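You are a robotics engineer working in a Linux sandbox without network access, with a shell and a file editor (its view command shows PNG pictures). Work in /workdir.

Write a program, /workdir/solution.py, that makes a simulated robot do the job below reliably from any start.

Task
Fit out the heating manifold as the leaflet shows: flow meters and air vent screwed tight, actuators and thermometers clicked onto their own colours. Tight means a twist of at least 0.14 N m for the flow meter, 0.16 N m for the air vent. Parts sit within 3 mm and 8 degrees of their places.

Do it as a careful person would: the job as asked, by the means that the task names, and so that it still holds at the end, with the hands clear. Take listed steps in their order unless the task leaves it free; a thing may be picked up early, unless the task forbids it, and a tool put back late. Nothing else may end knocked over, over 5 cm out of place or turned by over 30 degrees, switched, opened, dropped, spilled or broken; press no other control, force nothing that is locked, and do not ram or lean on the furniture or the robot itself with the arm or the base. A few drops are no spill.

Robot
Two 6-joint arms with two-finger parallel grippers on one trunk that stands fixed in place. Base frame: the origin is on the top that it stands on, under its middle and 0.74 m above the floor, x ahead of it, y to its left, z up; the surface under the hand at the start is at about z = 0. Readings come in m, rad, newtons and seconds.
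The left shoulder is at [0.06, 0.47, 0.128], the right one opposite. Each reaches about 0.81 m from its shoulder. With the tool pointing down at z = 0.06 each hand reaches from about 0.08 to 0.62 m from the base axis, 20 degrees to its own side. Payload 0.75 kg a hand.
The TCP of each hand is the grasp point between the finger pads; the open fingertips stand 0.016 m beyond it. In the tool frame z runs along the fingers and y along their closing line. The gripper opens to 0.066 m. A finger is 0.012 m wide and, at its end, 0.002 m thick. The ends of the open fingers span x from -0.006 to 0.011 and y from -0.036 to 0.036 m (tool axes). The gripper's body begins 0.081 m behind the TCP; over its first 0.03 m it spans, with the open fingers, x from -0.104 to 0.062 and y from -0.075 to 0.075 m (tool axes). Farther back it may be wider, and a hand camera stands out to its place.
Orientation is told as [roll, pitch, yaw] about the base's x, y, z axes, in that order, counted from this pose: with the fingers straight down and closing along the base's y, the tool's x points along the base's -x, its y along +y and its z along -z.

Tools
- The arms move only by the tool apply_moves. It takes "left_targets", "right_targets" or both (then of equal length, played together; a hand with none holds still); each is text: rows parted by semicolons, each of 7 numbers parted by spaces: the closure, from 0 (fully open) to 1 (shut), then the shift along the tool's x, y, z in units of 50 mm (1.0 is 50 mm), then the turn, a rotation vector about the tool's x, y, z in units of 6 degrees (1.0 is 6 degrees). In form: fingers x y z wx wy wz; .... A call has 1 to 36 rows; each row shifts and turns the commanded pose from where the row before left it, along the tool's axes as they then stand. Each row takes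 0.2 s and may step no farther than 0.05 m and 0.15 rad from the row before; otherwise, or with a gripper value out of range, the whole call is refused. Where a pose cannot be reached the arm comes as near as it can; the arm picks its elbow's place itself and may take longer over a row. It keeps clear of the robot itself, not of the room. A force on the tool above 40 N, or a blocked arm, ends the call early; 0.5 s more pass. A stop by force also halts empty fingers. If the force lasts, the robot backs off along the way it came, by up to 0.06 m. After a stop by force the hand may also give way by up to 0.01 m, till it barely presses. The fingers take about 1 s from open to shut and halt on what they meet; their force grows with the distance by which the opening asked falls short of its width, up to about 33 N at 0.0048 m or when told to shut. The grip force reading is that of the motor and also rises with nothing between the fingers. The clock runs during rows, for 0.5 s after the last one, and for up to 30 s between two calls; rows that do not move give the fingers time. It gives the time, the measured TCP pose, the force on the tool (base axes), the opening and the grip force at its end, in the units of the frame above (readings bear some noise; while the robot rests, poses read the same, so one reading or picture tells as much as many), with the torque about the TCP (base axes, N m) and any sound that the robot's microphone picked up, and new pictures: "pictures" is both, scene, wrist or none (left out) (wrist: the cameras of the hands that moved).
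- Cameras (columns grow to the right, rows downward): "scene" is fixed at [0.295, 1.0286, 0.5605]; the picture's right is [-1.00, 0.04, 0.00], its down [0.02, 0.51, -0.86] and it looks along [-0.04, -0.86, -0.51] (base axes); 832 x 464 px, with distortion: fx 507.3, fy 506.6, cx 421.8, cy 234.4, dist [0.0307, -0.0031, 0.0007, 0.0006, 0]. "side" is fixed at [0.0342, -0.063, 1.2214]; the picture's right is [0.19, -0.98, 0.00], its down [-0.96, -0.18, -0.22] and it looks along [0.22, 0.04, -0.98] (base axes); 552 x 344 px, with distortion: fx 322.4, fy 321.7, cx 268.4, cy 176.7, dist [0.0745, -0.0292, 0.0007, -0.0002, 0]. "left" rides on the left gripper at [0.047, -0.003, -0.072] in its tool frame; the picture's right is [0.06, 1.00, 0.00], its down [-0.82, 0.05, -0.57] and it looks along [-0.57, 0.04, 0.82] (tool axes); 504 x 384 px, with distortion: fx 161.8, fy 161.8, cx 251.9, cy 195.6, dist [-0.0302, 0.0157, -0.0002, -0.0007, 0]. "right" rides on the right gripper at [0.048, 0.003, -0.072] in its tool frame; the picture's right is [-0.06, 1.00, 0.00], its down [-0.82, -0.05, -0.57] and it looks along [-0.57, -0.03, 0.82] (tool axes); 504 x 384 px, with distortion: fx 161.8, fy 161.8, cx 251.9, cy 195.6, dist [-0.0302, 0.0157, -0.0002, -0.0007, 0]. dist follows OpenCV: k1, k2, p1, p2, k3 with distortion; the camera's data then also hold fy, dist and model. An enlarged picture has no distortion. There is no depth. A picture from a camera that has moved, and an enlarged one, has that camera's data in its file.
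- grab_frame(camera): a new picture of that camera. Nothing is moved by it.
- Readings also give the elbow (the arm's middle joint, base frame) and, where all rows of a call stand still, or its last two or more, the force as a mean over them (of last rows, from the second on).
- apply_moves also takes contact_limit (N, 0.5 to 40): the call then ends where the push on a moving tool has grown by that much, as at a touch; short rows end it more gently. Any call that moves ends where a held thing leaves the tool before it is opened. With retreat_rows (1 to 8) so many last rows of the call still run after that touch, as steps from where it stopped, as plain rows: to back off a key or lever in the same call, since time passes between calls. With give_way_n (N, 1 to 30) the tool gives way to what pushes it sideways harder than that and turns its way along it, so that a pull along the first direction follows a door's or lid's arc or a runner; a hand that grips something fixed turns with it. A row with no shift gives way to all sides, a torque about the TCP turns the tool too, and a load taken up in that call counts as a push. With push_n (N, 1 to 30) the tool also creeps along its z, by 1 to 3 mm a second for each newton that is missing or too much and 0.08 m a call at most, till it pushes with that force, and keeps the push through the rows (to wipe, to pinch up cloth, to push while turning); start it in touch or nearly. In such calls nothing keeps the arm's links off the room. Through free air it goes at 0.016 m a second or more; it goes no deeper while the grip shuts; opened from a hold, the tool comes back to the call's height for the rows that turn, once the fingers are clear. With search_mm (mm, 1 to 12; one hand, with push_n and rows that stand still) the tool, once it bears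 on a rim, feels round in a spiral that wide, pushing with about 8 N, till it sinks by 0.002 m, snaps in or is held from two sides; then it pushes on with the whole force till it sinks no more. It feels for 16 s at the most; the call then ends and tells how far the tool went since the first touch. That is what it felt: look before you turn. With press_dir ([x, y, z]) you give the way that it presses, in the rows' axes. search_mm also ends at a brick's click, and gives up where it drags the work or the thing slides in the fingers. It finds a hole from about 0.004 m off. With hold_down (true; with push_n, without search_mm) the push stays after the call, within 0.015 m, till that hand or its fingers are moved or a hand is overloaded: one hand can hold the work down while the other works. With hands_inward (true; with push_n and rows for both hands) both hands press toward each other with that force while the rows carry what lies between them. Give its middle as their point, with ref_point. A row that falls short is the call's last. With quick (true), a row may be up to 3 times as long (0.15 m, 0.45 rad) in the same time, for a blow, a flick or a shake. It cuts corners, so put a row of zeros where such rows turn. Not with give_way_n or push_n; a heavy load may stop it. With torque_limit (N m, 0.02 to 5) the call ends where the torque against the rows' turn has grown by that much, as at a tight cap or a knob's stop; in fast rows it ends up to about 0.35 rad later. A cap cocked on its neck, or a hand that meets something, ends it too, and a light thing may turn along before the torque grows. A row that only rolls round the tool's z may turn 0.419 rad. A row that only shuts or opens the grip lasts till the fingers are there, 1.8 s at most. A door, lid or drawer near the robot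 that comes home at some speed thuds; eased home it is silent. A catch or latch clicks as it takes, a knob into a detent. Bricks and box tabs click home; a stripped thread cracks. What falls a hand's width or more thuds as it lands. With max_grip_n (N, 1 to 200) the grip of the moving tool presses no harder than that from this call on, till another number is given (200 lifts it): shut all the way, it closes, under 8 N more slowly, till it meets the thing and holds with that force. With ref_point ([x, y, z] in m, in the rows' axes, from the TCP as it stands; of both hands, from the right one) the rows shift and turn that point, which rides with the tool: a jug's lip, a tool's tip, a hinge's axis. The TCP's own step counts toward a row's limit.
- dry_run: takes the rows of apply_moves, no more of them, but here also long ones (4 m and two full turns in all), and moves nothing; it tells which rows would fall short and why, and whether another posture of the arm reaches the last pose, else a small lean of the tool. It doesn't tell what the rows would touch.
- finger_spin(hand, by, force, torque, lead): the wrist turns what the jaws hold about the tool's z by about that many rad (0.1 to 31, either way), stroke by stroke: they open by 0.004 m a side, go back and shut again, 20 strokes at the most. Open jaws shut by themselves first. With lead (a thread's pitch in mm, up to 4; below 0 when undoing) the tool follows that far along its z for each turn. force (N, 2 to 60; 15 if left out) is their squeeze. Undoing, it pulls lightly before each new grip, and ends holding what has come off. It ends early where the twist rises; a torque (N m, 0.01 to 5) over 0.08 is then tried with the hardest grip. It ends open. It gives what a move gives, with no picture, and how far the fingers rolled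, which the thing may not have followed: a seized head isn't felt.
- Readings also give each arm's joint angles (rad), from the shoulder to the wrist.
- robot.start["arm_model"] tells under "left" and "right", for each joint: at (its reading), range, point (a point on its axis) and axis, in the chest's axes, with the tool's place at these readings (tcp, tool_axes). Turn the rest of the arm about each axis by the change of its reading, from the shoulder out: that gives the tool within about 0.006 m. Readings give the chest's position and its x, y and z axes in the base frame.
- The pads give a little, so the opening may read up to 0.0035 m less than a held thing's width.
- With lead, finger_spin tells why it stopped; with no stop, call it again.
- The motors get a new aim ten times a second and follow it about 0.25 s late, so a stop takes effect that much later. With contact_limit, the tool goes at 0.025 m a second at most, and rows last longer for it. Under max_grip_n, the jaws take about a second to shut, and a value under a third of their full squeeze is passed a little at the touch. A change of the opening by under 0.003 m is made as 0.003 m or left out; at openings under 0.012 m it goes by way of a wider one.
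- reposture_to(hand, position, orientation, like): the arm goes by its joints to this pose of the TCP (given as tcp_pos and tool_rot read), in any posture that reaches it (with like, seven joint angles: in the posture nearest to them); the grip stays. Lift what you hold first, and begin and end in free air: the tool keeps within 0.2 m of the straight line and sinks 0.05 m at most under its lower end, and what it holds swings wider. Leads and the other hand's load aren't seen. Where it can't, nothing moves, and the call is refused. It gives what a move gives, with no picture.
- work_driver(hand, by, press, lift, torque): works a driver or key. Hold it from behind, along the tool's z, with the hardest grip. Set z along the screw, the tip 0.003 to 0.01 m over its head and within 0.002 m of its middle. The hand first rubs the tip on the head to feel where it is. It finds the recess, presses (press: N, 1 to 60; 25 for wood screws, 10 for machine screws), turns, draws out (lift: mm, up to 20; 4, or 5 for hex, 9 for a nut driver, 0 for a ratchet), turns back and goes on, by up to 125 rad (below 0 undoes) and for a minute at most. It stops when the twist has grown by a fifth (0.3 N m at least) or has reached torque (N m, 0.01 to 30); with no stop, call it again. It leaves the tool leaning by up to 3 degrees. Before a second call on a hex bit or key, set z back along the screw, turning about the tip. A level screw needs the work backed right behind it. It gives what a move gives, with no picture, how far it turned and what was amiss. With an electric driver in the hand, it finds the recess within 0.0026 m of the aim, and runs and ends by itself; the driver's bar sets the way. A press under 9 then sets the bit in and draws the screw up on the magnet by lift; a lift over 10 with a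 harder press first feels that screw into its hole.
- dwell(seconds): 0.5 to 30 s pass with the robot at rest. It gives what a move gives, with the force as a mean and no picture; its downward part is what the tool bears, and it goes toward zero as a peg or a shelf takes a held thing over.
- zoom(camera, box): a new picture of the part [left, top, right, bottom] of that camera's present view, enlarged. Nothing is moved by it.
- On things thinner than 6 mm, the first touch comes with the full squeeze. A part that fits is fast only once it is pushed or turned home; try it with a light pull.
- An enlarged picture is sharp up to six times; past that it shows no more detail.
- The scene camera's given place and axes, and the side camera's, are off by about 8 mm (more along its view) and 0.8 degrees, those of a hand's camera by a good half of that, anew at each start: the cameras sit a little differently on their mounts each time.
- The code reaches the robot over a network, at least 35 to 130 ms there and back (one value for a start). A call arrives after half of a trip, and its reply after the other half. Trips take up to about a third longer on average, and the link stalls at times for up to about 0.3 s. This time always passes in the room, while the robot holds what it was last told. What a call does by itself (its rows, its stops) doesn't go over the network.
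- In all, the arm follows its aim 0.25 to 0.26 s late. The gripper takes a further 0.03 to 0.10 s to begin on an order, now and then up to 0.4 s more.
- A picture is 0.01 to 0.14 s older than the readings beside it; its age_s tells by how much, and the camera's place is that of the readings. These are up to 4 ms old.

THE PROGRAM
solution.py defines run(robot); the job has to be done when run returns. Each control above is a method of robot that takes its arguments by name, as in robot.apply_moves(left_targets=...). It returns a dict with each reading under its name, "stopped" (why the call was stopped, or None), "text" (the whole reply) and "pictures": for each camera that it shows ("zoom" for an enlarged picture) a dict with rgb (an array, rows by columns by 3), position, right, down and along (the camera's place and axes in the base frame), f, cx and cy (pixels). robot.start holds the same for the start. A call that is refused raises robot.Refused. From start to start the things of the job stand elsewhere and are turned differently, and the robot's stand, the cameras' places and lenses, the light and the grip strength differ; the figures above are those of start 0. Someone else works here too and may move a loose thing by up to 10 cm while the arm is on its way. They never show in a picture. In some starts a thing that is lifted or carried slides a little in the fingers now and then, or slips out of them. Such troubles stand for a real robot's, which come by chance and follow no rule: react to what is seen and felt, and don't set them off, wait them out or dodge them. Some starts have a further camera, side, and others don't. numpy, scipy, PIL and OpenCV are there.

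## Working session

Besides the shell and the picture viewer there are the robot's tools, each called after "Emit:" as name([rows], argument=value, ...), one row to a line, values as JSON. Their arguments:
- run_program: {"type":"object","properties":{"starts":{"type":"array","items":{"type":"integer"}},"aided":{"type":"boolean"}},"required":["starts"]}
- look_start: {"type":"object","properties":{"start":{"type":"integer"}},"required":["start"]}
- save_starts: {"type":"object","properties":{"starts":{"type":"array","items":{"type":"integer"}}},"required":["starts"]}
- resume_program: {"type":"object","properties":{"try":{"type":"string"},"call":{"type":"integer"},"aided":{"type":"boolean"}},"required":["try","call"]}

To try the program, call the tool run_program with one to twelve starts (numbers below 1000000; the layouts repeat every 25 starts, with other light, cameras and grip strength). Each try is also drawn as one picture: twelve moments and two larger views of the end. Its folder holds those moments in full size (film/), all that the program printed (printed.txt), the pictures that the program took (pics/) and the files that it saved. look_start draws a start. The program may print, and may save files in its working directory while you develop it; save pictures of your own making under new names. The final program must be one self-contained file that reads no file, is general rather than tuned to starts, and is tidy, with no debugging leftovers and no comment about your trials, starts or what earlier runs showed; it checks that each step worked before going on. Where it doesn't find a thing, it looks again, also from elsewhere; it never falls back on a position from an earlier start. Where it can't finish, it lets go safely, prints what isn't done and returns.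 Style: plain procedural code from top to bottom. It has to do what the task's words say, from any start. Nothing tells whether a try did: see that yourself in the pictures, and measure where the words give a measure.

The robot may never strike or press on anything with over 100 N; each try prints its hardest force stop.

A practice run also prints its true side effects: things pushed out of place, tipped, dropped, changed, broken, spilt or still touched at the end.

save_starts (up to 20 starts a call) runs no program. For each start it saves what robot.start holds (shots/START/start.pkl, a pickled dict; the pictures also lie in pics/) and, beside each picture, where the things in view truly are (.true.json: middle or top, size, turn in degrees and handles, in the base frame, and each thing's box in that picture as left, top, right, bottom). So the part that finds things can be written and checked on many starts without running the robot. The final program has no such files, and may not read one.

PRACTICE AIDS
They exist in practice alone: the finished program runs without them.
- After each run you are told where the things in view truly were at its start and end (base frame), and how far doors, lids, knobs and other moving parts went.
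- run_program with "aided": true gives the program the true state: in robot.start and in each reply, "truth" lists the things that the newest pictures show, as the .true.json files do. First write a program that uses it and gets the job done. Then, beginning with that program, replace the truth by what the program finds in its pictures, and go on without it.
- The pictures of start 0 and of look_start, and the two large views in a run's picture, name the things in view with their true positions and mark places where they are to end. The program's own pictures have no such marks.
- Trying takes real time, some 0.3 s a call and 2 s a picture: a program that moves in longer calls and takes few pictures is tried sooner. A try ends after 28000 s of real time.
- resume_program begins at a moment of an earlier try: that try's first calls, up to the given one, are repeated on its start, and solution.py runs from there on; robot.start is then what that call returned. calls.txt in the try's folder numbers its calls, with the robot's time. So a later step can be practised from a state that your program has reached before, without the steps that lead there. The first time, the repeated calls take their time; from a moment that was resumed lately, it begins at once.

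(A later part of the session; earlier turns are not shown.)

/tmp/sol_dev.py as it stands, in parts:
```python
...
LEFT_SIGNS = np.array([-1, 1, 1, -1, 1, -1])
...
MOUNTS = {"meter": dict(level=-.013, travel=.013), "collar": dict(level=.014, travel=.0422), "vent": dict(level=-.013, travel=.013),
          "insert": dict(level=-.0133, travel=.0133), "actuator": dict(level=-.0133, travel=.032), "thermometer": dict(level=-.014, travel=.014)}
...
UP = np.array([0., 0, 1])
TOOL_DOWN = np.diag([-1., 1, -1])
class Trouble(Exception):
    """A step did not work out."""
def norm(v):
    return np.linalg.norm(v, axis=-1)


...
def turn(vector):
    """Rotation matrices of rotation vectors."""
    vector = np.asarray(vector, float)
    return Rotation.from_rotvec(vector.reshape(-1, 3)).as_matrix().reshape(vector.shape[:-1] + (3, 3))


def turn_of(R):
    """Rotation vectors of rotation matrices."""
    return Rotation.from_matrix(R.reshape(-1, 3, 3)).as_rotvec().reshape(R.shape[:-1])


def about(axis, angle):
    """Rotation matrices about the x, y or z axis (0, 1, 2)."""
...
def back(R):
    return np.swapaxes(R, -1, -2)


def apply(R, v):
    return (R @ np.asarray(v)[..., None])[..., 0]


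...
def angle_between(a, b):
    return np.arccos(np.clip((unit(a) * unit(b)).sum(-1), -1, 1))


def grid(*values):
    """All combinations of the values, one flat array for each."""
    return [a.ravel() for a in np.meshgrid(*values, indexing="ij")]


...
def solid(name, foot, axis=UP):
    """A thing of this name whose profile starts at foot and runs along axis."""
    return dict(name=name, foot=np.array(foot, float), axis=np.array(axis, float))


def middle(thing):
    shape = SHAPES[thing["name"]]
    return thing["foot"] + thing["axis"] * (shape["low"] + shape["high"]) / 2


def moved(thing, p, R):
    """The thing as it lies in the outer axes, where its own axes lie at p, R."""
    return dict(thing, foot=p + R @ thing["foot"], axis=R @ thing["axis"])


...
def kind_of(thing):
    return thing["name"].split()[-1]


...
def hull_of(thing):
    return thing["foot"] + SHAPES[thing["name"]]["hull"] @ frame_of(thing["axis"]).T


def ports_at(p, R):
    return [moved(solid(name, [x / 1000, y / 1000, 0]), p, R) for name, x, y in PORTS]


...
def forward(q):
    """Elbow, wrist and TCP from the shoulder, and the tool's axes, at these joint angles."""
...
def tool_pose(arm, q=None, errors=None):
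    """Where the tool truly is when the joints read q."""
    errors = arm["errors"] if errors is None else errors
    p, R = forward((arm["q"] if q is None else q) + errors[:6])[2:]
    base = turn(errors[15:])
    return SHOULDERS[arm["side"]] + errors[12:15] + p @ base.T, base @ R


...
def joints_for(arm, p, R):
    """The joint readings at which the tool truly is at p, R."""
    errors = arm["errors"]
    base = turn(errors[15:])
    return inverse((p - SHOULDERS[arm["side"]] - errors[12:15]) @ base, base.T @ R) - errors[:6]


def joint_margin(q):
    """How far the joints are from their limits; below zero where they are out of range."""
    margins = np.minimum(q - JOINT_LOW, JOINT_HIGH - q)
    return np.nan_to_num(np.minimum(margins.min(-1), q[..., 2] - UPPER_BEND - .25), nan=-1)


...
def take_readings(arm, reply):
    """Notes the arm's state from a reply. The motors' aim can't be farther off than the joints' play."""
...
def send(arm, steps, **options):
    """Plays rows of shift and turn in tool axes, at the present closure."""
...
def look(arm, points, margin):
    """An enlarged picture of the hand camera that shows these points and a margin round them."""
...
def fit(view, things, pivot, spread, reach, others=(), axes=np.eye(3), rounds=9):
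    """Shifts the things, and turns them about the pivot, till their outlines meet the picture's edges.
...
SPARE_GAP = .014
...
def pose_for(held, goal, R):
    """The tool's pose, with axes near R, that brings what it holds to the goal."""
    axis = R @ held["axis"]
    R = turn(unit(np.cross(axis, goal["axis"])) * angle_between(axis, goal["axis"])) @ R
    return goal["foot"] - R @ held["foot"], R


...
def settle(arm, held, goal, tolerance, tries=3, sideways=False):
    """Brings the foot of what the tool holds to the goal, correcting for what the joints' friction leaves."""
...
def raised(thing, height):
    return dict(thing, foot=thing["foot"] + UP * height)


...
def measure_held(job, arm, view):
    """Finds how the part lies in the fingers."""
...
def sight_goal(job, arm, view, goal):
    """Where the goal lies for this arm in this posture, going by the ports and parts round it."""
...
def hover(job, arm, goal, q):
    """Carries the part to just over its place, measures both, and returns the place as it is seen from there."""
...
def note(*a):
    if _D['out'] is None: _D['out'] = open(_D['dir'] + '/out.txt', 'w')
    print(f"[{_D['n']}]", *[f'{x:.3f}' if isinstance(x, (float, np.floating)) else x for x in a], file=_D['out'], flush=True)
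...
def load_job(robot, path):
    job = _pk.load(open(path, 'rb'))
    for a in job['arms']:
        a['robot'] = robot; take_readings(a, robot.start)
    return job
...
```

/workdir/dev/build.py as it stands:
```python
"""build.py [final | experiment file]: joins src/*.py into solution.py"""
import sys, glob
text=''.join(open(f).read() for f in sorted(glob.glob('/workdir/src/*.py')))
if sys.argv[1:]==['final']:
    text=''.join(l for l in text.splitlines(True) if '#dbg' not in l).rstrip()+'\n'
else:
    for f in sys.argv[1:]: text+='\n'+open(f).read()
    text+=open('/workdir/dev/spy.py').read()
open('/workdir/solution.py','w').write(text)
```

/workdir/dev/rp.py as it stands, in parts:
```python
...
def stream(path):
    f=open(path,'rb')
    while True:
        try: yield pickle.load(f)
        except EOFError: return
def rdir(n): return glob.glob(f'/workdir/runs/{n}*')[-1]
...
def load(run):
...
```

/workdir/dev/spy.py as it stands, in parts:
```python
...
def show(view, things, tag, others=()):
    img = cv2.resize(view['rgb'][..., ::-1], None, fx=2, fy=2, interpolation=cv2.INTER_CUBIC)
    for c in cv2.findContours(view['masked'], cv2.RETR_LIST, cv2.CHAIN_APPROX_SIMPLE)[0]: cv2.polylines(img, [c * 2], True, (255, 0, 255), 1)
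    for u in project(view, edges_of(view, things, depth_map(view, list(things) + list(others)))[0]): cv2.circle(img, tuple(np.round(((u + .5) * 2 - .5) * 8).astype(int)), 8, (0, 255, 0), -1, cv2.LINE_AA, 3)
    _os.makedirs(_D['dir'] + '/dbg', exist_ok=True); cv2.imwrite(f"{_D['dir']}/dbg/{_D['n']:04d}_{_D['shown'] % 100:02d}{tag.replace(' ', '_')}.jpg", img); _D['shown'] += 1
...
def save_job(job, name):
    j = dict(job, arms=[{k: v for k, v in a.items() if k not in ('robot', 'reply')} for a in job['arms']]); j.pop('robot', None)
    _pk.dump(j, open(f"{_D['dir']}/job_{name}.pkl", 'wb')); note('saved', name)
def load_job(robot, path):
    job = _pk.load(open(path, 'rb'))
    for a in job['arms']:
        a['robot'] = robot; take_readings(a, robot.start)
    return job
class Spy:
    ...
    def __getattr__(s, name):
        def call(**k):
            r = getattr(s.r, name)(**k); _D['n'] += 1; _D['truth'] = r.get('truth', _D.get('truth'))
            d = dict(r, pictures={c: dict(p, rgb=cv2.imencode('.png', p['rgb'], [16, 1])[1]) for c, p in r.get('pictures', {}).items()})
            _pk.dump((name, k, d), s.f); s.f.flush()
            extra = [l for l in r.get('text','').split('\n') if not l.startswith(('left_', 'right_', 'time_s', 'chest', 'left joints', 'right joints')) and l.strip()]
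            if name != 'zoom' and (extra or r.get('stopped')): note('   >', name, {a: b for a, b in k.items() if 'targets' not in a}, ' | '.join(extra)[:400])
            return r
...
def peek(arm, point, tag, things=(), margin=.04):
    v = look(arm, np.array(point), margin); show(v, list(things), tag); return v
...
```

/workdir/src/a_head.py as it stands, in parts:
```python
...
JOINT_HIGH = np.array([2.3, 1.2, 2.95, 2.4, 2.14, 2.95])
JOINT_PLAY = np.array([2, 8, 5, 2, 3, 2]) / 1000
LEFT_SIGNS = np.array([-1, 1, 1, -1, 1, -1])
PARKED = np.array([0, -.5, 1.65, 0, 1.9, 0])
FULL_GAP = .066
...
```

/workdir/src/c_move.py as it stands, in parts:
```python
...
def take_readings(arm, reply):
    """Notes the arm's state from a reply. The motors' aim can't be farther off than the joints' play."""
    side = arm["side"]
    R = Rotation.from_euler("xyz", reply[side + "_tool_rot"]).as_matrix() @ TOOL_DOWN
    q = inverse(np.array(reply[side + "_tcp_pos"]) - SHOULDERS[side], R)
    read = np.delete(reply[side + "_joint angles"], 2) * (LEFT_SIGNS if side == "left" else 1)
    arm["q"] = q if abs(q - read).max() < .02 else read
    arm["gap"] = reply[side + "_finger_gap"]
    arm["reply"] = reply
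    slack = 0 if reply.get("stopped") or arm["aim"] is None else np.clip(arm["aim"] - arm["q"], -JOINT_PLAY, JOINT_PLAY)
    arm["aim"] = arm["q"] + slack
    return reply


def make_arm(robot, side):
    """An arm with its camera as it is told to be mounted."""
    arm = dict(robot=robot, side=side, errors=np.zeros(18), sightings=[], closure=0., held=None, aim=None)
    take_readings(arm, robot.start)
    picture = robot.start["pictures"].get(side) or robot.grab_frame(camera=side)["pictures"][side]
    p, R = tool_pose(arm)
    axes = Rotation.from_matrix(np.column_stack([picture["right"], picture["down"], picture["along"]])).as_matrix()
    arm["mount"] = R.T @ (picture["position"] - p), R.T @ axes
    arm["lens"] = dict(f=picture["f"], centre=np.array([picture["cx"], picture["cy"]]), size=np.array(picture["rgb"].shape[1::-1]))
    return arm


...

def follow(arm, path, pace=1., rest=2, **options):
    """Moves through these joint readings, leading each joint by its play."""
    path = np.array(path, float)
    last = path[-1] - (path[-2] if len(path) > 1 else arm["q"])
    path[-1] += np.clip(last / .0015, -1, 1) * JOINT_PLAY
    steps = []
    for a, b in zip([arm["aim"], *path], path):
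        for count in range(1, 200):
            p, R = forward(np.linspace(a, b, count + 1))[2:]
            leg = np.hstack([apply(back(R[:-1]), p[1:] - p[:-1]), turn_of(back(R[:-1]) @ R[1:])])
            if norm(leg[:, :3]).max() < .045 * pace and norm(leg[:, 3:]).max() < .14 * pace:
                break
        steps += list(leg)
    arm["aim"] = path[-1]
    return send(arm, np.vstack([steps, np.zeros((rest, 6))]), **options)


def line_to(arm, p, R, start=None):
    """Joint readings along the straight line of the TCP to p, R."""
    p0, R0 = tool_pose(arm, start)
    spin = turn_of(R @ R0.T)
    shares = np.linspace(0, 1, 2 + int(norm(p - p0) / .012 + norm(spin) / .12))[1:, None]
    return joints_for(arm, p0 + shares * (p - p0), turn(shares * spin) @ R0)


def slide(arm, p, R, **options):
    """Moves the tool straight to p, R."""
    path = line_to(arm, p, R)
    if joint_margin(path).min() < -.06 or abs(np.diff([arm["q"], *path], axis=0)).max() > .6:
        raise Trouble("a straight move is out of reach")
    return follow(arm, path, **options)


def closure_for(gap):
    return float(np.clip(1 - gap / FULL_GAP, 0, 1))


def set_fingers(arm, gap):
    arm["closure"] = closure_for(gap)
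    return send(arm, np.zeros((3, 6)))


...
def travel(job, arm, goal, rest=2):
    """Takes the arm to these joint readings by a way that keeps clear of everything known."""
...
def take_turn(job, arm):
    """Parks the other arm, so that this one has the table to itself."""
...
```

```bash
cd /workdir; awk 'NR==1 || NR%2==0' runs/020*/out.txt | sed 's/  */ /g' | cut -c1-200
```

```text
[0] [ 0.48 -0.64 0. ] 0.494
[4] [0, 0, 0] 0 tip [ 1.17 -0.15 2.58] dq [ 1.35 -2.71 -5.15 -1.65 4.98 0.45] cmd [0. 0. 0. 0. 0. 0.] F [ 2.32 -0.68 14.14]
[6] [0, 0, 0] 6 tip [ 1.18 -0.2 2.57] dq [ 1.46 -7.4 2.99 -2.18 -6.08 -0.17] cmd [-0.02 10.26 6.82 0.58 -0.45 0. ] F [ 2.71 -1.1 15.23]
[8] [0, 0, 0] 12 tip [ 1.21 -0.2 2.37] dq [ 1.16 -8.15 5.07 -1.4 -9.28 0.16] cmd [-0.03 20.51 13.64 1.16 -0.9 0. ] F [ 5.59 -1.63 23.71]
[10] [0, 0, 0] 18 tip [ 1.15 -0.17 2.37] dq [ 0.93 -5.58 0.6 -0.8 -2.94 -0.37] cmd [-0.05 30.77 20.46 1.74 -1.36 0. ] F [-0.47 0.55 27.99]
[12] [0, 0, 0] 24 tip [ 1.15 -0.17 1.97] dq [ 0.93 -4.93 0.99 -0.8 -3.98 -0.36] cmd [-0.06 41.02 27.28 2.33 -1.81 0. ] F [-1.9 0.57 33.73]
[27] [0.6, 0, 0] 3 tip [1.23 0.49 3.02] dq [ 1.74 -4.53 -3. 1.61 3.34 1.42] cmd [ -0.01 5. 2.61 -26.52 -6.78 -0.51] F [-4.85 3.57 15.79]
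[29] [0.6, 0, 0] 9 tip [1.25 0.42 2.74] dq [ 18.52 -8.89 -9.71 -37.01 0.32 -0.7 ] cmd [ -0.02 15.01 7.82 -79.56 -20.35 -1.52] F [-3.7 5.52 27.76]
[31] [0.6, 0, 0] 15 tip [1. 0.18 2.73] dq [ 29.9 -13.27 -12.16 -64.29 -2.79 -9.03] cmd [ -0.04 25.02 13.03 -132.6 -33.92 -2.54] F [ 1.72 5.59 35.72]
[32] [0.6, 0, 0] 18 tip [1.02 1.43 4.91] dq [ 34.01 -17.88 -12.64 -68.32 1.61 -8.66] cmd [ -0.05 30.03 15.64 -159.12 -40.7 -3.05] F [-2.8 1.7 1.7]
[33] [0.6, 0, 0] 21 tip [ 0.46 -0.9 3.71] dq [ 35.19 -17.69 -14.13 -82.21 -2.97 -11.19] cmd [ -0.05 35.03 18.24 -185.64 -47.48 -3.56] F [-1.37 1.3 7.82]
[34] [0.6, 0, 0] 24 tip [ 0.45 -1.23 3.42] dq [ 40.9 -19.64 -14.73 -96.27 -6.28 -13.67] cmd [ -0.06 40.04 20.85 -212.15 -54.26 -4.07] F [ 1.18 1.56 13.03]
[36] > apply_moves {} stops so far: 1, the hardest at 45 N
[38] > apply_moves {} stops so far: 1, the hardest at 45 N
[40] > apply_moves {} stops so far: 1, the hardest at 45 N
[42] > apply_moves {} stops so far: 1, the hardest at 45 N
[44] > apply_moves {} stops so far: 1, the hardest at 45 N
[46] > apply_moves {} stops so far: 1, the hardest at 45 N
[48] > apply_moves {} stops so far: 1, the hardest at 45 N
[49] [0, -0.7, 0] 0 tip [ 1.32 -1.55 6.46] dq [ -1.76 -14.18 -0.69 -3.12 0.74 14.73] cmd [0. 0. 0. 0. 0. 0.] F [-9.55 1.55 16.41]
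[50] [0, -0.7, 0] 3 tip [ 1.32 -1.48 6.46] dq [ -1.59 -14.18 -1.63 -10.03 1.25 10.32] cmd [ -0.01 5.07 4.05 -13.23 -2.84 -0. ] F [-6.67 3.34 15.07]
[51] [0, -0.7, 0] 6 tip [ 1.28 -1.37 6.25] dq [ 1.39 -14.94 -0.21 -7.76 -5.1 1.15] cmd [ -0.02 10.13 8.1 -26.45 -5.67 -0. ] F [-4.42 1.79 18.51]
[52] [0, -0.7, 0] 9 tip [ 1.37 -1.39 6.26] dq [ 1.96 -14.78 -2.57 -22.68 -5.22 11.08] cmd [ -0.02 15.2 12.15 -39.68 -8.51 -0. ] F [-0.85 0.72 19.51]
[53] [0, -0.7, 0] 12 tip [ 1.77 -1.18 6.36] dq [ 4.37 -15.17 -1.18 -11.69 -9.21 -16.79] cmd [ -0.03 20.26 16.2 -52.91 -11.34 -0. ] F [-4.09 0.78 27.45]
[54] [0, -0.7, 0] 15 tip [ 1.82 -1.03 6.16] dq [ 7.12 -15.12 -6.23 -50.31 -11.87 14.87] cmd [ -0.04 25.33 20.26 -66.13 -14.18 -0. ] F [-3.62 0.86 30.24]
[55] [0, -0.7, 0] 18 tip [ 1.81 -0.95 6.06] dq [ 7.72 -14.94 -7.93 -63.13 -11.83 18.67] cmd [ -0.05 30.4 24.31 -79.36 -17.02 -0. ] F [-3.74 1.8 33.95]
[56] [0, -0.7, 0] 21 tip [ 1.82 -0.92 5.96] dq [ 8.17 -15.02 -5.67 -49.03 -13.56 -11.05] cmd [ -0.05 35.46 28.36 -92.59 -19.85 -0. ] F [-3.07 1.29 38.45]
[57] [0, -0.7, 0] 24 tip [ 1.75 -0.97 5.77] dq [ 13.76 -16.49 -7. -73.3 -24.63 9.08] cmd [ -0.06 40.53 32.41 -105.81 -22.69 -0. ] F [ 2.94 0.29 36.11]
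[59] > apply_moves {} stops so far: 1, the hardest at 45 N
[61] > apply_moves {} stops so far: 1, the hardest at 45 N
[63] > apply_moves {} stops so far: 1, the hardest at 45 N
[65] > apply_moves {} stops so far: 2, the hardest at 48 N
[67] > apply_moves {} stops so far: 2, the hardest at 48 N
[69] > apply_moves {} stops so far: 2, the hardest at 48 N
[71] > apply_moves {} stops so far: 2, the hardest at 48 N
[72] > apply_moves {} stops so far: 2, the hardest at 48 N
[73] > apply_moves {} stops so far: 2, the hardest at 48 N
[74] > apply_moves {} stops so far: 2, the hardest at 48 N
[75] > apply_moves {} stops so far: 2, the hardest at 48 N
[76] > apply_moves {} stops so far: 2, the hardest at 48 N
[77] > apply_moves {} stops so far: 2, the hardest at 48 N
[78] > apply_moves {} stops so far: 2, the hardest at 48 N
[79] > apply_moves {} stops so far: 2, the hardest at 48 N
[80] > apply_moves {} stops so far: 3, the hardest at 53 N | stopped in row 4 (right hand): the force on the tool passed its limit at 53 N (the readings are from after the stop); the commanded pose is
[82] > apply_moves {} stops so far: 3, the hardest at 53 N
[84] > apply_moves {} stops so far: 3, the hardest at 53 N
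[86] > apply_moves {} stops so far: 3, the hardest at 53 N
[88] > apply_moves {} stops so far: 3, the hardest at 53 N
[89] real s 148.443 cpu 1.115
```

```bash
cd /workdir; grep -n "stopped in" runs/020*/out.txt | cut -c1-600 | head -3; cat > dev/t_k.py <<'E'
out=pickle.load(open(rdir('020')+'/log.pkl','rb')); calls=list(stream(rdir('020')+'/calls.pkl'))
use=[17,6,9,6]
for (J,q0,base,L),n in zip(out,use):
    A,Q,F,F1,M=[np.array(c) for c in zip(*L[:n])]
    lag=(A-Q)*1000; tau=-F@J.T
    print('J z',J[:,2]); 
    for i in range(n): print('  lag',lag[i].round(0),'tau',tau[i].round(1),'F',F[i].round(0),'M',M[i])
E
./rx dev/t_k.py | sed 's/  */ /g'
```

```text
17:[32]    > apply_moves {} stops so far: 1, the hardest at 45 N | stopped in row 3 (right hand): the force on the tool passed its limit at 45 N (the readings are from after the stop); the commanded pose is now the measured one
61:[64]    > apply_moves {} stops so far: 2, the hardest at 48 N | stopped in row 5 (right hand): the force on the tool passed its limit at 48 N (the readings are from after the stop); the commanded pose is now the measured one
86:[80]    > apply_moves {} stops so far: 3, the hardest at 53 N | stopped in row 4 (right hand): the force on the tool passed its limit at 53 N (the readings are from after the stop); the commanded pose is now the measured one
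J z [ 0. -0.45 -0.26 -0. 0. -0. ]
 lag [-2. -1. 10. -0. -8. 2.] tau [-0.1 6.7 4.5 -0. 0.5 0. ] F [ 2. -1. 14.] M [ 0.2 0.22 -0.03]
 lag [-2. 8. 8. -1. 0. 4.] tau [-0.3 7.3 5.4 -0.1 0.9 0. ] F [ 4. -1. 15.] M [ 0.09 0.34 -0.04]
 lag [-3. 14. 9. 1. 3. 2.] tau [0. 7.3 5. 0. 0.6 0. ] F [ 3. -1. 15.] M [ 0.1 0.19 -0.03]
 lag [-2. 20. 10. 0. 5. 2.] tau [-0.1 7.1 3.6 -0. -0.3 -0. ] F [-1. 1. 16.] M [-0.19 -0.06 0.01]
 lag [-2. 25. 14. 1. 5. 2.] tau [-0.3 11.5 8.2 -0.1 1.2 0. ] F [ 6. -2. 24.] M [0.02 0.41 0.01]
 lag [-2. 27. 22. 0. -1. 2.] tau [-0.1 9.6 3.6 -0. -1.4 -0. ] F [-6. 3. 23.] M [-0.13 -0.06 0.02]
 lag [-2. 33. 25. 1. -1. 2.] tau [-0.2 12.6 7. -0. -0.2 -0. ] F [-0. 1. 28.] M [-0.09 0.05 0. ]
 lag [-2. 37. 28. 1. -1. 2.] tau [ 0.1 14.4 7. 0.1 -1. -0. ] F [-4. 1. 33.] M [-0.16 0.09 0.01]
 lag [-2. 42. 31. 1. -1. 2.] tau [ 0.1 15. 8. 0.1 -0.5 -0. ] F [-2. 1. 34.] M [-0.01 0.13 0.01]
 lag [-4. 35. 26. -3. -3. 2.] tau [-0.2 14.1 6.4 -0.1 -1.3 -0. ] F [-5. 2. 33.] M [-0.02 0.03 -0.07]
 lag [ 11. 35. 24. 14. -10. 9.] tau [ 1.2 14.9 8.3 0.5 -0.2 0. ] F [-1. -2. 33.] M [-0.18 0.21 0.13]
 lag [ 5. 36. 30. 3. 11. 9.] tau [ 0.4 14.3 9. 0.2 0.6 0. ] F [ 2. -2. 31.] M [0.01 0.08 0.02]
 lag [ 58. 35. 22. 38. -15. 14.] tau [ 4.7 14.3 7. 2. -0.9 0. ] F [-8. -8. 33.] M [-0.17 0.67 0.19]
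 lag [-68. 37. 25. -29. 4. -9.] tau [-4.8 14.7 9.5 -2. 0.8 -0. ] F [ 8. 8. 31.] M [ 0.41 -0.02 -0.14]
 lag [-13. 37. 28. 3. 12. 17.] tau [-0.6 13.4 7.9 -0.2 0.1 -0. ] F [ 1. 1. 29.] M [-0.12 0.02 0.2 ]
 lag [-48. 38. 38. -27. 27. 7.] tau [-3.6 12.8 10.7 -1.5 2.4 -0. ] F [14. 3. 25.] M [ 0.15 -0.52 -0.08]
 lag [-51. 37. 31. -29. 8. 5.] tau [-3.8 12.1 6.4 -1.6 -0.4 -0. ] F [ 2. 8. 27.] M [ 0.18 -0.48 -0.1 ]
J z [ 0. -0.44 -0.2 0.09 0.08 0. ]
 lag [-0. 15. 4. -7. 1. 2.] tau [-0.4 3.7 0. -0.5 -2.1 -0. ] F [-6. 3. 10.] M [-0.13 -0.06 -0.04]
 lag [ -2. 18. 11. -30. -10. -1.] tau [-0.7 6.2 1.2 -1.2 -2.5 -0. ] F [-5. 4. 16.] M [ 0.13 -0.19 -0.17]
 lag [ -9. 26. 14. -39. -13. -1.] tau [-1.1 8.5 2.5 -1.9 -2.8 -0. ] F [-3. 4. 21.] M [ 0.29 -0.17 -0.17]
 lag [-18. 32. 22. -45. -20. -0.] tau [-1.7 11.5 3.5 -2.7 -3.6 -0.1] F [-4. 6. 28.] M [ 0.34 -0.28 -0.19]
 lag [-23. 39. 26. -58. -26. 5.] tau [-2.2 13.9 5.3 -3.5 -3.4 -0.1] F [-1. 5. 32.] M [ 0.58 -0.08 -0.12]
 lag [-30. 46. 30. -70. -31. 7.] tau [-2.6 15.6 6.5 -4.1 -3.4 -0.1] F [ 2. 6. 36.] M [ 0.72 -0.12 -0.12]
J z [ 0. -0.45 -0.31 0.04 0.03 0. ]
 lag [ 4. 20. 6. 1. -4. -13.] tau [ 1. 6.2 1.4 -0.2 -0.5 -0. ] F [-10. 2. 16.] M [0.15 0.15 0.18]
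 lag [ 4. 25. 11. -5. -7. -8.] tau [-0.3 5.8 1.6 -0.3 -0.9 -0. ] F [-7. 3. 15.] M [ 0.11 -0.08 0.01]
 lag [ 1. 31. 13. -21. -4. 1.] tau [-0. 7.7 3.8 -0.6 -0.8 -0. ] F [-4. 2. 19.] M [ 0.22 -0.13 0.07]
 lag [ 0. 36. 20. -19. -6. -9.] tau [-0.2 8.6 5.5 -0.8 -0.8 -0. ] F [-1. 1. 20.] M [ 0.21 -0.17 -0.02]
 lag [ -2. 41. 22. -43. -5. 19.] tau [ 0.4 11.8 6.9 -1. -0.9 -0. ] F [-4. 1. 27.] M [0.05 0.05 0.1 ]
 lag [ -5. 46. 31. -18. -5. -13.] tau [ 0.2 13.1 7.9 -1.1 -1.1 -0. ] F [-4. 1. 30.] M [0.01 0.1 0.05]
 lag [ -6. 51. 37. -18. -8. -17.] tau [-0.1 14.7 8.8 -1.3 -1.4 -0. ] F [-4. 2. 34.] M [ 0.12 -0.17 -0.14]
 lag [ -6. 56. 39. -46. -9. 13.] tau [-0. 16.8 10.5 -1.5 -1.5 -0. ] F [-3. 1. 38.] M [-0.15 0.12 -0.11]
 lag [-12. 63. 44. -35. -1. -7.] tau [-0.6 16.5 12. -1.7 -1.4 -0. ] F [ 3. 0. 36.] M [-0.22 -0.12 -0.05]
J z [ 0. -0.45 -0.31 -0.05 -0. -0. ]
 lag [ -2. 23. 4. -10. -1. 21.] tau [-1. 6.5 1.6 0.2 -0.4 0. ] F [-8. 6. 17.] M [-0.06 0.32 -0.24]
 lag [-2. 28. 4. 21. 3. -7.] tau [ 0.2 7.2 1.4 0.3 -1.1 0. ] F [-11. 4. 19.] M [0.11 0.01 0.1 ]
 lag [ 0. 33. 10. 16. 6. 5.] tau [-0.1 7.5 3.6 0.5 -0.4 0. ] F [-5. 2. 18.] M [-0.31 0.21 -0.04]
 lag [ 1. 38. 17. 12. 6. 10.] tau [ 0. 8.6 4.8 0.7 -0.3 0. ] F [-3. 1. 20.] M [-0.29 0.17 -0.02]
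 lag [ 2. 44. 20. 27. 8. 4.] tau [-0. 11.2 5.9 0.9 -0.5 0. ] F [-5. 2. 27.] M [-0.11 0.12 -0.07]
 lag [ 4. 49. 25. 25. 10. 14.] tau [-0.4 12.6 7.6 1.1 -0.1 0. ] F [-3. 2. 29.] M [-0.22 0.18 -0.08]
```

```bash
cd /workdir; python3 - <<'E'
s=open('src/a_head.py').read()
s=s.replace("JOINT_PLAY = np.array([2, 8, 5, 2, 3, 2]) / 1000\n","JOINT_PLAY = np.array([2, 8, 5, 2, 3, 2]) / 1000\nJOINT_STIFFNESS = np.array([75, 350, 270, 55, 100, 40])\n")
open('src/a_head.py','w').write(s)
E
cat > dev/x3.py <<'E'
def raw(arm, aims, rows=1, rest=2, **k):
    aims = np.reshape(aims, (-1, 6))
    p, R = forward(np.vstack([arm['aim']] + [np.linspace(a, b, rows + 1)[1:] for a, b in zip([arm['aim'], *aims], aims)]))[2:]
    leg = np.hstack([apply(back(R[:-1]), p[1:] - p[:-1]), turn_of(back(R[:-1]) @ R[1:])])
    r = send(arm, np.vstack([leg, np.zeros((rest, 6))]), **k); arm['aim'] = aims[-1]
    return r
def st(arm, goal, tag):
    f = moved(arm['held'], *tool_pose(arm)); return f"{tag}:" + ','.join(f'{x:.1f}' for x in (f['foot'] - goal['foot']) * 1000) + f" t{np.degrees(angle_between(f['axis'], UP)):.1f}"
def run(robot):
    job = load_job(robot, '/workdir/runs/018_start5/job_hover.pkl'); arm = job['arms'][0]; goal = job['goal']
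    R = tool_pose(arm)[1]; R = pose_for(arm['held'], goal, R)[1]
    for k, (dx, dy) in enumerate([(1, 0), (0, 1), (-1, 0), (0, -1), (.7, .7), (-.7, .7), (-.7, -.7), (.7, -.7), (1.5, 0), (0, 1.5), (-1.5, 0), (0, -1.5)]):
        settle(arm, arm['held'], raised(goal, .028), .002, 3)
        v = look(arm, np.vstack([hull_of(moved(arm["held"], *tool_pose(arm))), hull_of(raised(goal, .007))]), .012)
        measure_held(job, arm, v); goal = sight_goal(job, arm, v, goal)
        g = dict(goal, foot=goal['foot'] + [dx / 1000, dy / 1000, 0])
        settle(arm, arm['held'], raised(g, .021), .0005, 1, True)
        settle(arm, arm['held'], raised(g, .016), .0005, 5, True); line = [st(arm, goal, f'== {dx} {dy}')]
        slack = arm['aim'] - arm['q']; slack[1] = JOINT_PLAY[1]
        q0 = joints_for(arm, *pose_for(arm['held'], raised(g, .012), R)); P, Rs = tool_pose(arm, q0 + 1e-6 * np.eye(6)); p0, R0 = tool_pose(arm, q0)
        C = (P + Rs @ arm['held']['foot'] - p0 - R0 @ arm['held']['foot']) / 1e-6 / JOINT_STIFFNESS[:, None]
        def depth(): return (moved(arm['held'], *tool_pose(arm))['foot'] - goal['foot'])[2]
        for f in (0, 3, 6, 10):
            raw(arm, q0 + slack + C @ [0, 0, -f], rows=3); line.append(st(arm, goal, f'f{f}'))
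            if depth() < .009: break
        else:
            for w in (2, 3, 4.5, 6):
                a = np.arange(8) * np.radians(160) + w
                raw(arm, q0 + slack + np.column_stack([w * np.cos(a), w * np.sin(a), -5 + 0 * a]).dot(C.T).tolist().__add__([(C @ [0, 0, -5]).tolist()]), rows=2); line.append(st(arm, goal, f'w{w}'))
                if depth() < .009: break
        note(' '.join(line))
        raw(arm, joints_for(arm, *pose_for(arm['held'], raised(g, .05), R)), rows=5)
        take_readings(arm, arm['reply'])
E
python3 dev/build.py dev/x3.py
```

```text
(no output)
```

Emit:
resume_program(try="013_start5", call=93)

```text
start 5: the program ran to its end; ended at 548 s after 184 calls; force stops 0; side effects: wr meter3 is still touched; picture: runs/021_start5/film.png
truly, at the start (base frame, m): locking collar middle [0.507, 0.343, 0.007], turned -106.0 degrees; locking collar middle [0.365, 0.3, 0.007], turned 45.0 degrees; locking collar middle [0.438, 0.353, 0.007], turned -34.0 degrees; locking collar middle [0.409, 0.172, 0.007], turned -94.0 degrees; valve insert middle [0.326, -0.393, 0.016], turned -171.0 degrees; valve insert middle [0.067, -0.202, 0.016], turned 124.0 degrees; valve insert middle [0.239, -0.231, 0.016], turned 106.0 degrees; valve insert middle [0.482, -0.29, 0.016], turned -5.0 degrees; yellow actuator middle [0.026, -0.307, 0.02], turned 81.0 degrees; blue actuator middle [0.33, -0.323, 0.02], turned -11.0 degrees; green actuator middle [0.198, -0.556, 0.02], turned -80.0 degrees; orange actuator middle [0.342, -0.234, 0.02], turned 96.0 degrees; flow meter middle [0.286, 0.498, 0.011], turned -170.0 degrees; flow meter middle [0.034, 0.218, 0.011], turned 160.0 degrees; flow meter middle [0.315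, 0.304, 0.011], turned -25.0 degrees; flow meter middle [0.376, 0.524, 0.011], turned -23.0 degrees
truly, at the end (base frame, m): locking collar middle [0.507, 0.343, 0.007], turned -106.0 degrees; locking collar middle [0.365, 0.3, 0.007], turned 45.0 degrees; locking collar middle [0.438, 0.353, 0.007], turned -34.0 degrees; locking collar middle [0.409, 0.172, 0.007], turned -94.0 degrees; valve insert middle [0.326, -0.393, 0.016], turned -171.0 degrees; valve insert middle [0.067, -0.202, 0.016], turned 124.0 degrees; valve insert middle [0.239, -0.231, 0.016], turned 106.0 degrees; valve insert middle [0.482, -0.29, 0.016], turned -5.0 degrees; yellow actuator middle [0.026, -0.307, 0.02], turned 81.0 degrees; blue actuator middle [0.33, -0.323, 0.02], turned -11.0 degrees; green actuator middle [0.198, -0.556, 0.02], turned -80.0 degrees; orange actuator middle [0.342, -0.234, 0.02], turned 96.0 degrees; flow meter middle [0.286, 0.498, 0.011], turned -170.0 degrees; flow meter middle [0.034, 0.218, 0.011], turned 160.0 degrees; flow meter middle [0.315, 0.304, 0.011], turned -25.0 degrees; flow meter middle [0.286, -0.079, 0.148], turned 64.0 degrees
```

```bash
cd /workdir; grep -v settle runs/021*/out.txt | sed 's/ sd .*//; s/  */ /g' | cut -c1-260
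```

```text
[4] held 0.843 322 [0.02 0.04 0.02] [-0.01 -0.03 0.02]
[4] goal 0.734 278 [-0.23 -0.55 0.06 -3.13 -1.01 -3.76]
[14] == 1 0:1.5,0.4,13.9 t0.3 f0:1.5,-0.6,14.5 t0.4 f3:0.9,0.2,12.5 t0.4 f6:0.4,1.4,10.5 t0.5 f10:0.6,1.6,8.2 t1.0
[18] held 0.745 352 [-1.24 -0.23 2.24] [ 0.14 -8.38 -0.17]
[18] goal 0.750 277 [-0.15 -0.2 0.05 -2.38 -1.48 -5.01]
[24] == 0 1:0.3,1.3,15.5 t0.2 f0:0.0,0.2,13.2 t0.1 f3:0.8,1.0,9.5 t0.3 f6:0.8,1.5,4.6 t0.7
[27] held 0.746 340 [-0.45 -0.23 0.84] [ 0.11 -1.71 -0.15]
[27] goal 0.762 253 [-0.44 -0.39 0.01 -1.17 1.37 -2.92]
[41] == -1 0:-1.8,0.3,14.9 t0.2 f0:-1.2,-0.1,14.1 t0.1 f3:-0.6,-0.5,12.9 t0.2 f6:-0.6,-0.5,12.8 t0.4 f10:-0.4,-0.4,12.8 t0.4 w2:-0.2,-0.8,12.7 t0.2 w3:-0.1,-0.9,12.7 t0.4 w4.5:0.8,-1.5,12.9 t0.4 w6:12.2,2.0,12.7 t0.5
[44] held 0.739 337 [-0.37 -0. 0.11] [ 0.27 -0.73 -0.33]
[44] goal 0.798 261 [-0.48 -0.43 0.19 -1.14 0.07 -3.7 ]
[55] == 0 -1:-0.2,-0.9,14.1 t0.1 f0:-0.8,-0.9,12.7 t0.4 f3:-0.8,-1.0,12.6 t0.5 f6:-0.8,-1.0,12.5 t0.6 f10:-0.5,-0.5,12.2 t0.4 w2:-0.2,-0.1,11.9 t0.5 w3:-0.2,-0.1,11.9 t0.5 w4.5:-0.0,-0.2,11.7 t0.6 w6:1.8,3.2,3.2 t1.1
[58] held 0.743 340 [-2. 0.45 0.7 ] [-0.98 -2.25 1.11]
[58] goal 0.778 264 [ 1.08 0.28 0.13 -2.48 1.95 1.7 ]
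[68] == 0.7 0.7:0.5,0.7,13.8 t0.4 f0:0.7,-0.8,12.6 t0.2 f3:0.7,-1.2,12.7 t0.4 f6:0.7,-1.2,12.7 t0.4 f10:0.7,-1.1,12.6 t0.4 w2:0.8,-1.4,12.7 t0.3 w3:0.9,-1.6,12.7 t0.5 w4.5:0.9,-1.5,12.7 t0.5 w6:1.0,-1.8,12.6 t0.7
[71] held 0.709 348 [-0.04 -0. -0.06] [ 0.08 0.08 -0.09]
[71] goal 0.788 259 [ 0.95 0.45 -0.12 -0.87 0.65 1.5 ]
[79] == -0.7 0.7:-0.8,1.4,13.1 t0.3 f0:0.1,1.3,11.5 t0.4 f3:0.6,1.9,8.3 t0.5
[83] held 0.709 348 [-0.04 -0.07 0.06] [ 0.04 -0.18 -0.04]
[83] goal 0.791 263 [ 0.81 0.75 0.08 -2.09 1.16 2.08]
[97] == -0.7 -0.7:0.6,-0.5,16.3 t0.2 f0:0.3,-0.7,13.2 t0.4 f3:0.3,-0.7,12.8 t0.4 f6:0.3,-0.9,12.7 t0.4 f10:0.3,-1.0,12.7 t0.3 w2:0.3,-1.2,12.7 t0.1 w3:0.2,-1.6,12.5 t0.3 w4.5:0.9,-2.3,12.4 t0.5 w6:1.9,-2.8,12.7 t0.7
[100] held 0.727 350 [-0.05 0.03 -0.1 ] [ 0.07 -0.08 -0.07]
[100] goal 0.787 260 [ 0.97 0.46 -0.39 -2.4 1.36 2.16]
[112] == 0.7 -0.7:2.4,-1.5,16.2 t0.2 f0:0.9,-1.9,13.2 t0.6 f3:0.9,-2.0,13.2 t0.6 f6:0.9,-2.0,13.2 t0.8 f10:0.9,-2.0,13.1 t0.7 w2:0.5,-1.7,13.2 t0.8 w3:-1.5,1.5,6.6 t0.3
[117] held 0.726 340 [-0.06 -0.06 0.05] [ 0.06 -0. -0.07]
[117] goal 0.786 254 [ 0.96 0.36 -0.11 -1.99 1.04 1.79]
[131] == 1.5 0:2.0,-0.1,15.2 t0.2 f0:3.0,-1.9,14.7 t0.9 f3:3.9,-0.3,13.2 t0.7 f6:3.9,-0.3,13.2 t0.6 f10:3.9,-0.2,13.1 t0.6 w2:3.3,0.8,13.2 t0.5 w3:3.9,-0.1,13.2 t0.6 w4.5:8.1,0.6,13.0 t0.7 w6:15.5,7.2,7.0 t1.2
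[136] held 0.733 344 [ 0.53 0.09 -0.73] [-0.13 2.08 0.11]
[136] goal 0.800 248 [ 0.69 0.23 -0.24 -1.45 1.24 2.12]
[147] == 0 1.5:-0.3,1.9,13.4 t0.6 f0:-0.9,0.3,13.2 t0.5 f3:-1.0,0.1,13.2 t0.7 f6:-1.0,0.1,13.0 t0.7 f10:-1.2,0.2,13.1 t0.8 w2:-1.4,0.2,13.0 t0.5 w3:-1.9,-0.7,12.7 t0.8 w4.5:-3.4,-0.1,4.8 t0.4
[151] held 0.754 347 [-0.04 0. 0.15] [-0.14 -2.03 0.2 ]
[151] goal 0.787 261 [ 2.14 1.87 -0.21 -2.44 1.74 6.35]
[165] == -1.5 0:-1.9,0.0,17.3 t0.2 f0:0.7,-0.3,13.8 t0.3 f3:0.7,-0.4,13.8 t0.2 f6:0.7,-0.3,13.8 t0.2 f10:0.7,-0.3,13.7 t0.3 w2:0.6,-0.3,13.8 t0.2 w3:0.3,-0.3,13.7 t0.2 w4.5:0.1,-0.6,13.6 t0.4 w6:-3.3,0.6,5.0 t0.8
[169] held 0.756 343 [-0.55 0.12 0.46] [-0.16 -1.91 0.22]
[169] goal 0.739 246 [ 2.23 1.56 -0.66 -0.85 4.2 7.69]
[183] == 0 -1.5:-0.5,-1.6,15.7 t0.3 f0:-0.3,-2.4,14.2 t0.2 f3:-0.4,-2.6,14.3 t0.4 f6:-0.3,-2.7,14.2 t0.4 f10:-0.1,-2.7,14.1 t0.5 w2:0.2,-3.6,14.2 t0.4 w3:0.2,-3.8,14.2 t0.5 w4.5:0.2,-4.2,14.2 t0.5 w6:-3.0,-5.8,14.1 t0.5
[184] real s 322.465 cpu 2.891
```

```bash
cd /workdir; cat > dev/t_fine2.py <<'E'
from mont import plot
L=pickle.load(open(rdir(sys.argv[1])+'/log.pkl','rb')); A,Q,F,F1,M=[np.array(c) for c in zip(*L)]
calls=[c for c in stream(rdir(sys.argv[1])+'/calls.pkl')][-len(L):]
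Rd=np.array([np.delete(c[2]['left_joint angles'],2)*LEFT_SIGNS for c in calls])
print('Q-read',np.mean(Q-Rd,0)*1000,np.std(Q-Rd,0)*1000)
pr,Rr=forward(Rd)[2:]; pq,Rq=forward(Q)[2:]; print('pose diff sd',np.std(pr-pq,0)*1000,np.std(turn_of(Rr@back(Rq)),0)*1000)
im=np.full((6*150,1400,3),255,np.uint8)
for i in range(6):
    for X,c in ((A,(0,0,255)),(Rd,(255,0,0))):
        y=(X[:,i]-X[:,i].mean())*1000*3.2; u=np.int32(np.column_stack([np.arange(len(y))*20+10,75+150*i-y])); cv2.polylines(im,[u],False,c,1,cv2.LINE_AA)
        for p in u: cv2.circle(im,tuple(map(int,p)),2,c,-1)
cv2.imwrite('/tmp/a.png',im)
E
./rx dev/t_fine2.py 018
```

```text
Q-read [ 0.03  0.23  0.16 -1.11  0.16 -0.12] [0.81 0.71 1.03 1.07 1.1  0.98]
pose diff sd [0.39 0.24 0.37] [0.83 1.   0.98]
```

View /tmp/a.png

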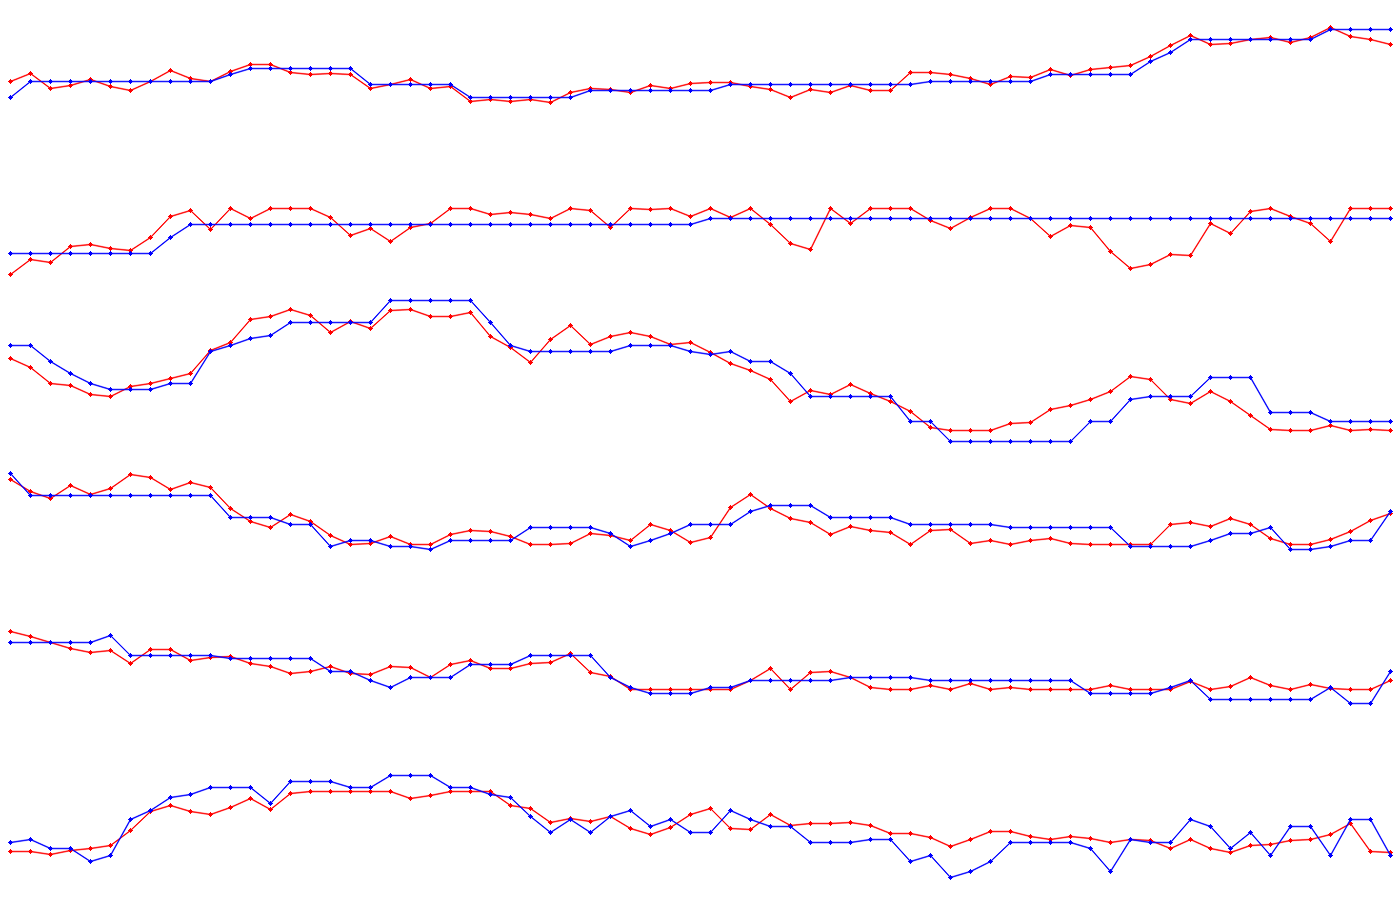

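```bash
cd /workdir; python3 - <<'E'
s=open('src/c_move.py').read()
a=s.index("def follow("); b=s.index("def line_to")
s=s[:a]+'''def steer(arm, aims, pace=1., rest=2, **options):
    """Takes the motors' aim through these joint readings."""
    steps = []
    for a, b in zip([arm["aim"], *aims], aims):
        for count in range(1, 200):
            p, R = forward(np.linspace(a, b, count + 1))[2:]
            leg = np.hstack([apply(back(R[:-1]), p[1:] - p[:-1]), turn_of(back(R[:-1]) @ R[1:])])
            if norm(leg[:, :3]).max() < .045 * pace and norm(leg[:, 3:]).max() < .14 * pace:
                break
        steps += list(leg)
    arm["aim"] = aims[-1]
    return send(arm, np.vstack([steps, np.zeros((rest, 6))]), **options)


def follow(arm, path, **options):
    """Moves freely through these joint readings, leading each joint by its play."""
    path = np.array(path, float)
    last = path[-1] - (path[-2] if len(path) > 1 else arm["q"])
    path[-1] += np.clip(last / .0015, -1, 1) * JOINT_PLAY
    arm["pressing"] = False
    return steer(arm, path, **options)


def press(arm, q, point, forces, pace=.1):
    """Aims beyond the joint readings q, so that this point of the tool presses with these forces in turn."""
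    p, R = tool_pose(arm, q + np.vstack([np.zeros(6), np.eye(6) * 1e-6]))
    levers = np.diff(np.broadcast_arrays((p + R @ point)[0], (p + R @ point)[1:]), axis=0)[0] / 1e-6
    arm["pressing"] = True
    return steer(arm, q + np.reshape(forces, (-1, 3)) @ levers.T / JOINT_STIFFNESS, pace)


def ease(arm):
    """Stops pressing."""
    steer(arm, [arm["q"]], pace=.3, rest=1)
    arm["pressing"] = False


'''+s[b:]
s=s.replace('''    slack = 0 if reply.get("stopped") or arm["aim"] is None else np.clip(arm["aim"] - arm["q"], -JOINT_PLAY, JOINT_PLAY)
    arm["aim"] = arm["q"] + slack
''','''    if reply.get("stopped") or arm["aim"] is None:
        arm["aim"] = arm["q"]
    elif not arm["pressing"]:
        arm["aim"] = np.clip(arm["aim"], arm["q"] - JOINT_PLAY, arm["q"] + JOINT_PLAY)
''').replace("The motors' aim can't be farther off than the joints' play.","Unless it presses, the motors' aim is within the joints' play.").replace("held=None, aim=None)","held=None, aim=None, pressing=False)")
s=s.replace("levers = np.diff(np.broadcast_arrays((p + R @ point)[0], (p + R @ point)[1:]), axis=0)[0] / 1e-6","spots = p + R @ point\n    levers = (spots[1:] - spots[0]) / 1e-6")
open('src/c_move.py','w').write(s)
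s=open('dev/spy.py').read()
s=s.replace("a['robot'] = robot; take","a['robot'] = robot; a.setdefault('pressing', False); take").replace("'left joints', 'right joints')","'left joints', 'right joints', 'stops so far')")
s+='''def st(arm, goal, thing=None):
    f = moved(thing or arm['held'], *tool_pose(arm)); r = arm['reply']; s = arm['side']
    return ','.join(f'{x:.1f}' for x in (f['foot'] - goal['foot']) * 1000) + f" t{np.degrees(angle_between(f['axis'], goal['axis'])):.1f} Fz{r.get(s + '_mean force', r[s + '_contact_force'])[2]:.0f}"
'''
open('dev/spy.py','w').write(s)
E
cat > src/i_mount.py <<'E'
# ---------------------------------------------------------------- mounting

def miss_of(arm, held, goal):
    return moved(held, *tool_pose(arm))["foot"] - goal["foot"]


def push_in(arm, held, goal, depth, forces):
    """Pushes what the tool holds down toward the goal, with more force only while it sticks, till it is this near."""
    R, slack, level = tool_pose(arm)[1], arm["aim"] - arm["q"], 0
    slack[1] = JOINT_PLAY[1]
    miss = miss_of(arm, held, goal)
    while miss[2] > depth and level < len(forces):
        q = joints_for(arm, *pose_for(held, raised(goal, max(miss[2] - .002, 0)), R)) + slack
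        force, shake = forces[level]
        angles = np.arange(6) * 2.6 + level
        sideways = np.column_stack([np.cos(angles), np.sin(angles), 0 * angles])[:6 * (shake > 0)] * shake
        reply = press(arm, q, held["foot"], np.vstack([sideways, np.zeros(3)]) - UP * force)
        before, miss = miss, miss_of(arm, held, goal)
        note("  push", force, shake, st(arm, goal, held))  #dbg
        if reply["stopped"]:
            break
        level += before[2] - miss[2] < .0015
    return miss


def set_in(job, arm, goal, q):
    """Brings the held part over its place and taps it lightly till it has entered."""
    entry, failed = MOUNTS[kind_of(goal)]["travel"], []
    for _ in range(10):
        seen = hover(job, arm, goal, q)
        offsets = np.column_stack(grid(*[np.arange(-12, 13) * .00025] * 2, [0]))
        odds = np.exp(-(norm(offsets) / .0015) ** 2) * np.prod([1 - .8 * np.exp(-(norm(offsets - miss) / .0012) ** 2) for miss in failed], 0)
        target = dict(seen, foot=seen["foot"] + offsets[odds.argmax()])
        settle(arm, arm["held"], raised(target, entry + .009), .001, 2, True)
        settle(arm, arm["held"], raised(target, entry + .003), .0005, 5, True)
        note("  above", st(arm, seen))  #dbg
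        miss = push_in(arm, arm["held"], target, entry - .005, [(2, 0), (4, 0), (4, 2)])
        if miss[2] < entry - .0035:
            return dict(target, foot=target["foot"] + miss * [1, 1, 0])
        failed.append(miss_of(arm, arm["held"], seen) * [1, 1, 0])
        ease(arm)
        slide(arm, *pose_for(arm["held"], raised(target, entry + .025), tool_pose(arm)[1]), pace=.3, rest=0)
    raise Trouble("the part does not go in")


def let_go(job, arm, rise):
    """Opens the fingers, notes the part where it is left, and lifts the hand off it."""
    if arm["pressing"]:
        ease(arm)
    p, R = tool_pose(arm)
    part = moved(solid(arm["held"]["name"], arm["held"]["foot"], arm["held"]["axis"]), p, R)
    set_fingers(arm, arm["held"]["width"] + SPARE_GAP)
    arm["held"] = None
    job["parts"].append(part)
    slide(arm, p + UP * rise, R, pace=.3, rest=0)
    return part
E
cat > dev/x3.py <<'E'
def run(robot):
    job = load_job(robot, '/workdir/runs/018_start5/job_hover.pkl'); arm = job['arms'][0]
    goal = solid('flow meter', ports_at(*job['manifold'])[3]['foot'] + UP * MOUNTS['meter']['level'])
    arm['held']['width'] = .025
    seen = set_in(job, arm, goal, arm['q'])
    push_in(arm, arm['held'], seen, .001, [(4, 0), (6, 2)])
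    part = let_go(job, arm, .033); part['port'] = 1
    v = look(arm, hull_of(part), .015); f = fit(v, [part], middle(part), [.001, .001, .003, .03, .03, .03], .002); show(v, f['things'], 'left')
    note('standing', f['quality'], (f['things'][0]['foot'] - goal['foot']) * 1000, f['things'][0]['axis'])
    arm = job['arms'][1]; take_turn(job, arm); arm['closure'] = closure_for(.039)
    top = solid('flow meter', [0, 0, .006 + .0206], [0, 0, -1]); part.update(foot=np.append(goal['foot'][:2], part['foot'][2]), axis=UP)
    R = about(2, np.pi / 2) @ TOOL_DOWN
    q = joints_for(arm, *pose_for(top, raised(part, .05), R)); note('q', q, joint_margin(q))
    travel(job, arm, q); v = look(arm, hull_of(part), .03); seen = sight_goal(job, arm, v, part)
    settle(arm, top, raised(seen, .015), .001, 2); settle(arm, top, seen, .001, 4); note(st(arm, seen, top))
    peek(arm, middle(part), 'top', [part]); job['goal'] = goal; save_job(job, 'top')
E
python3 dev/build.py dev/x3.py
```

```text
(no output)
```

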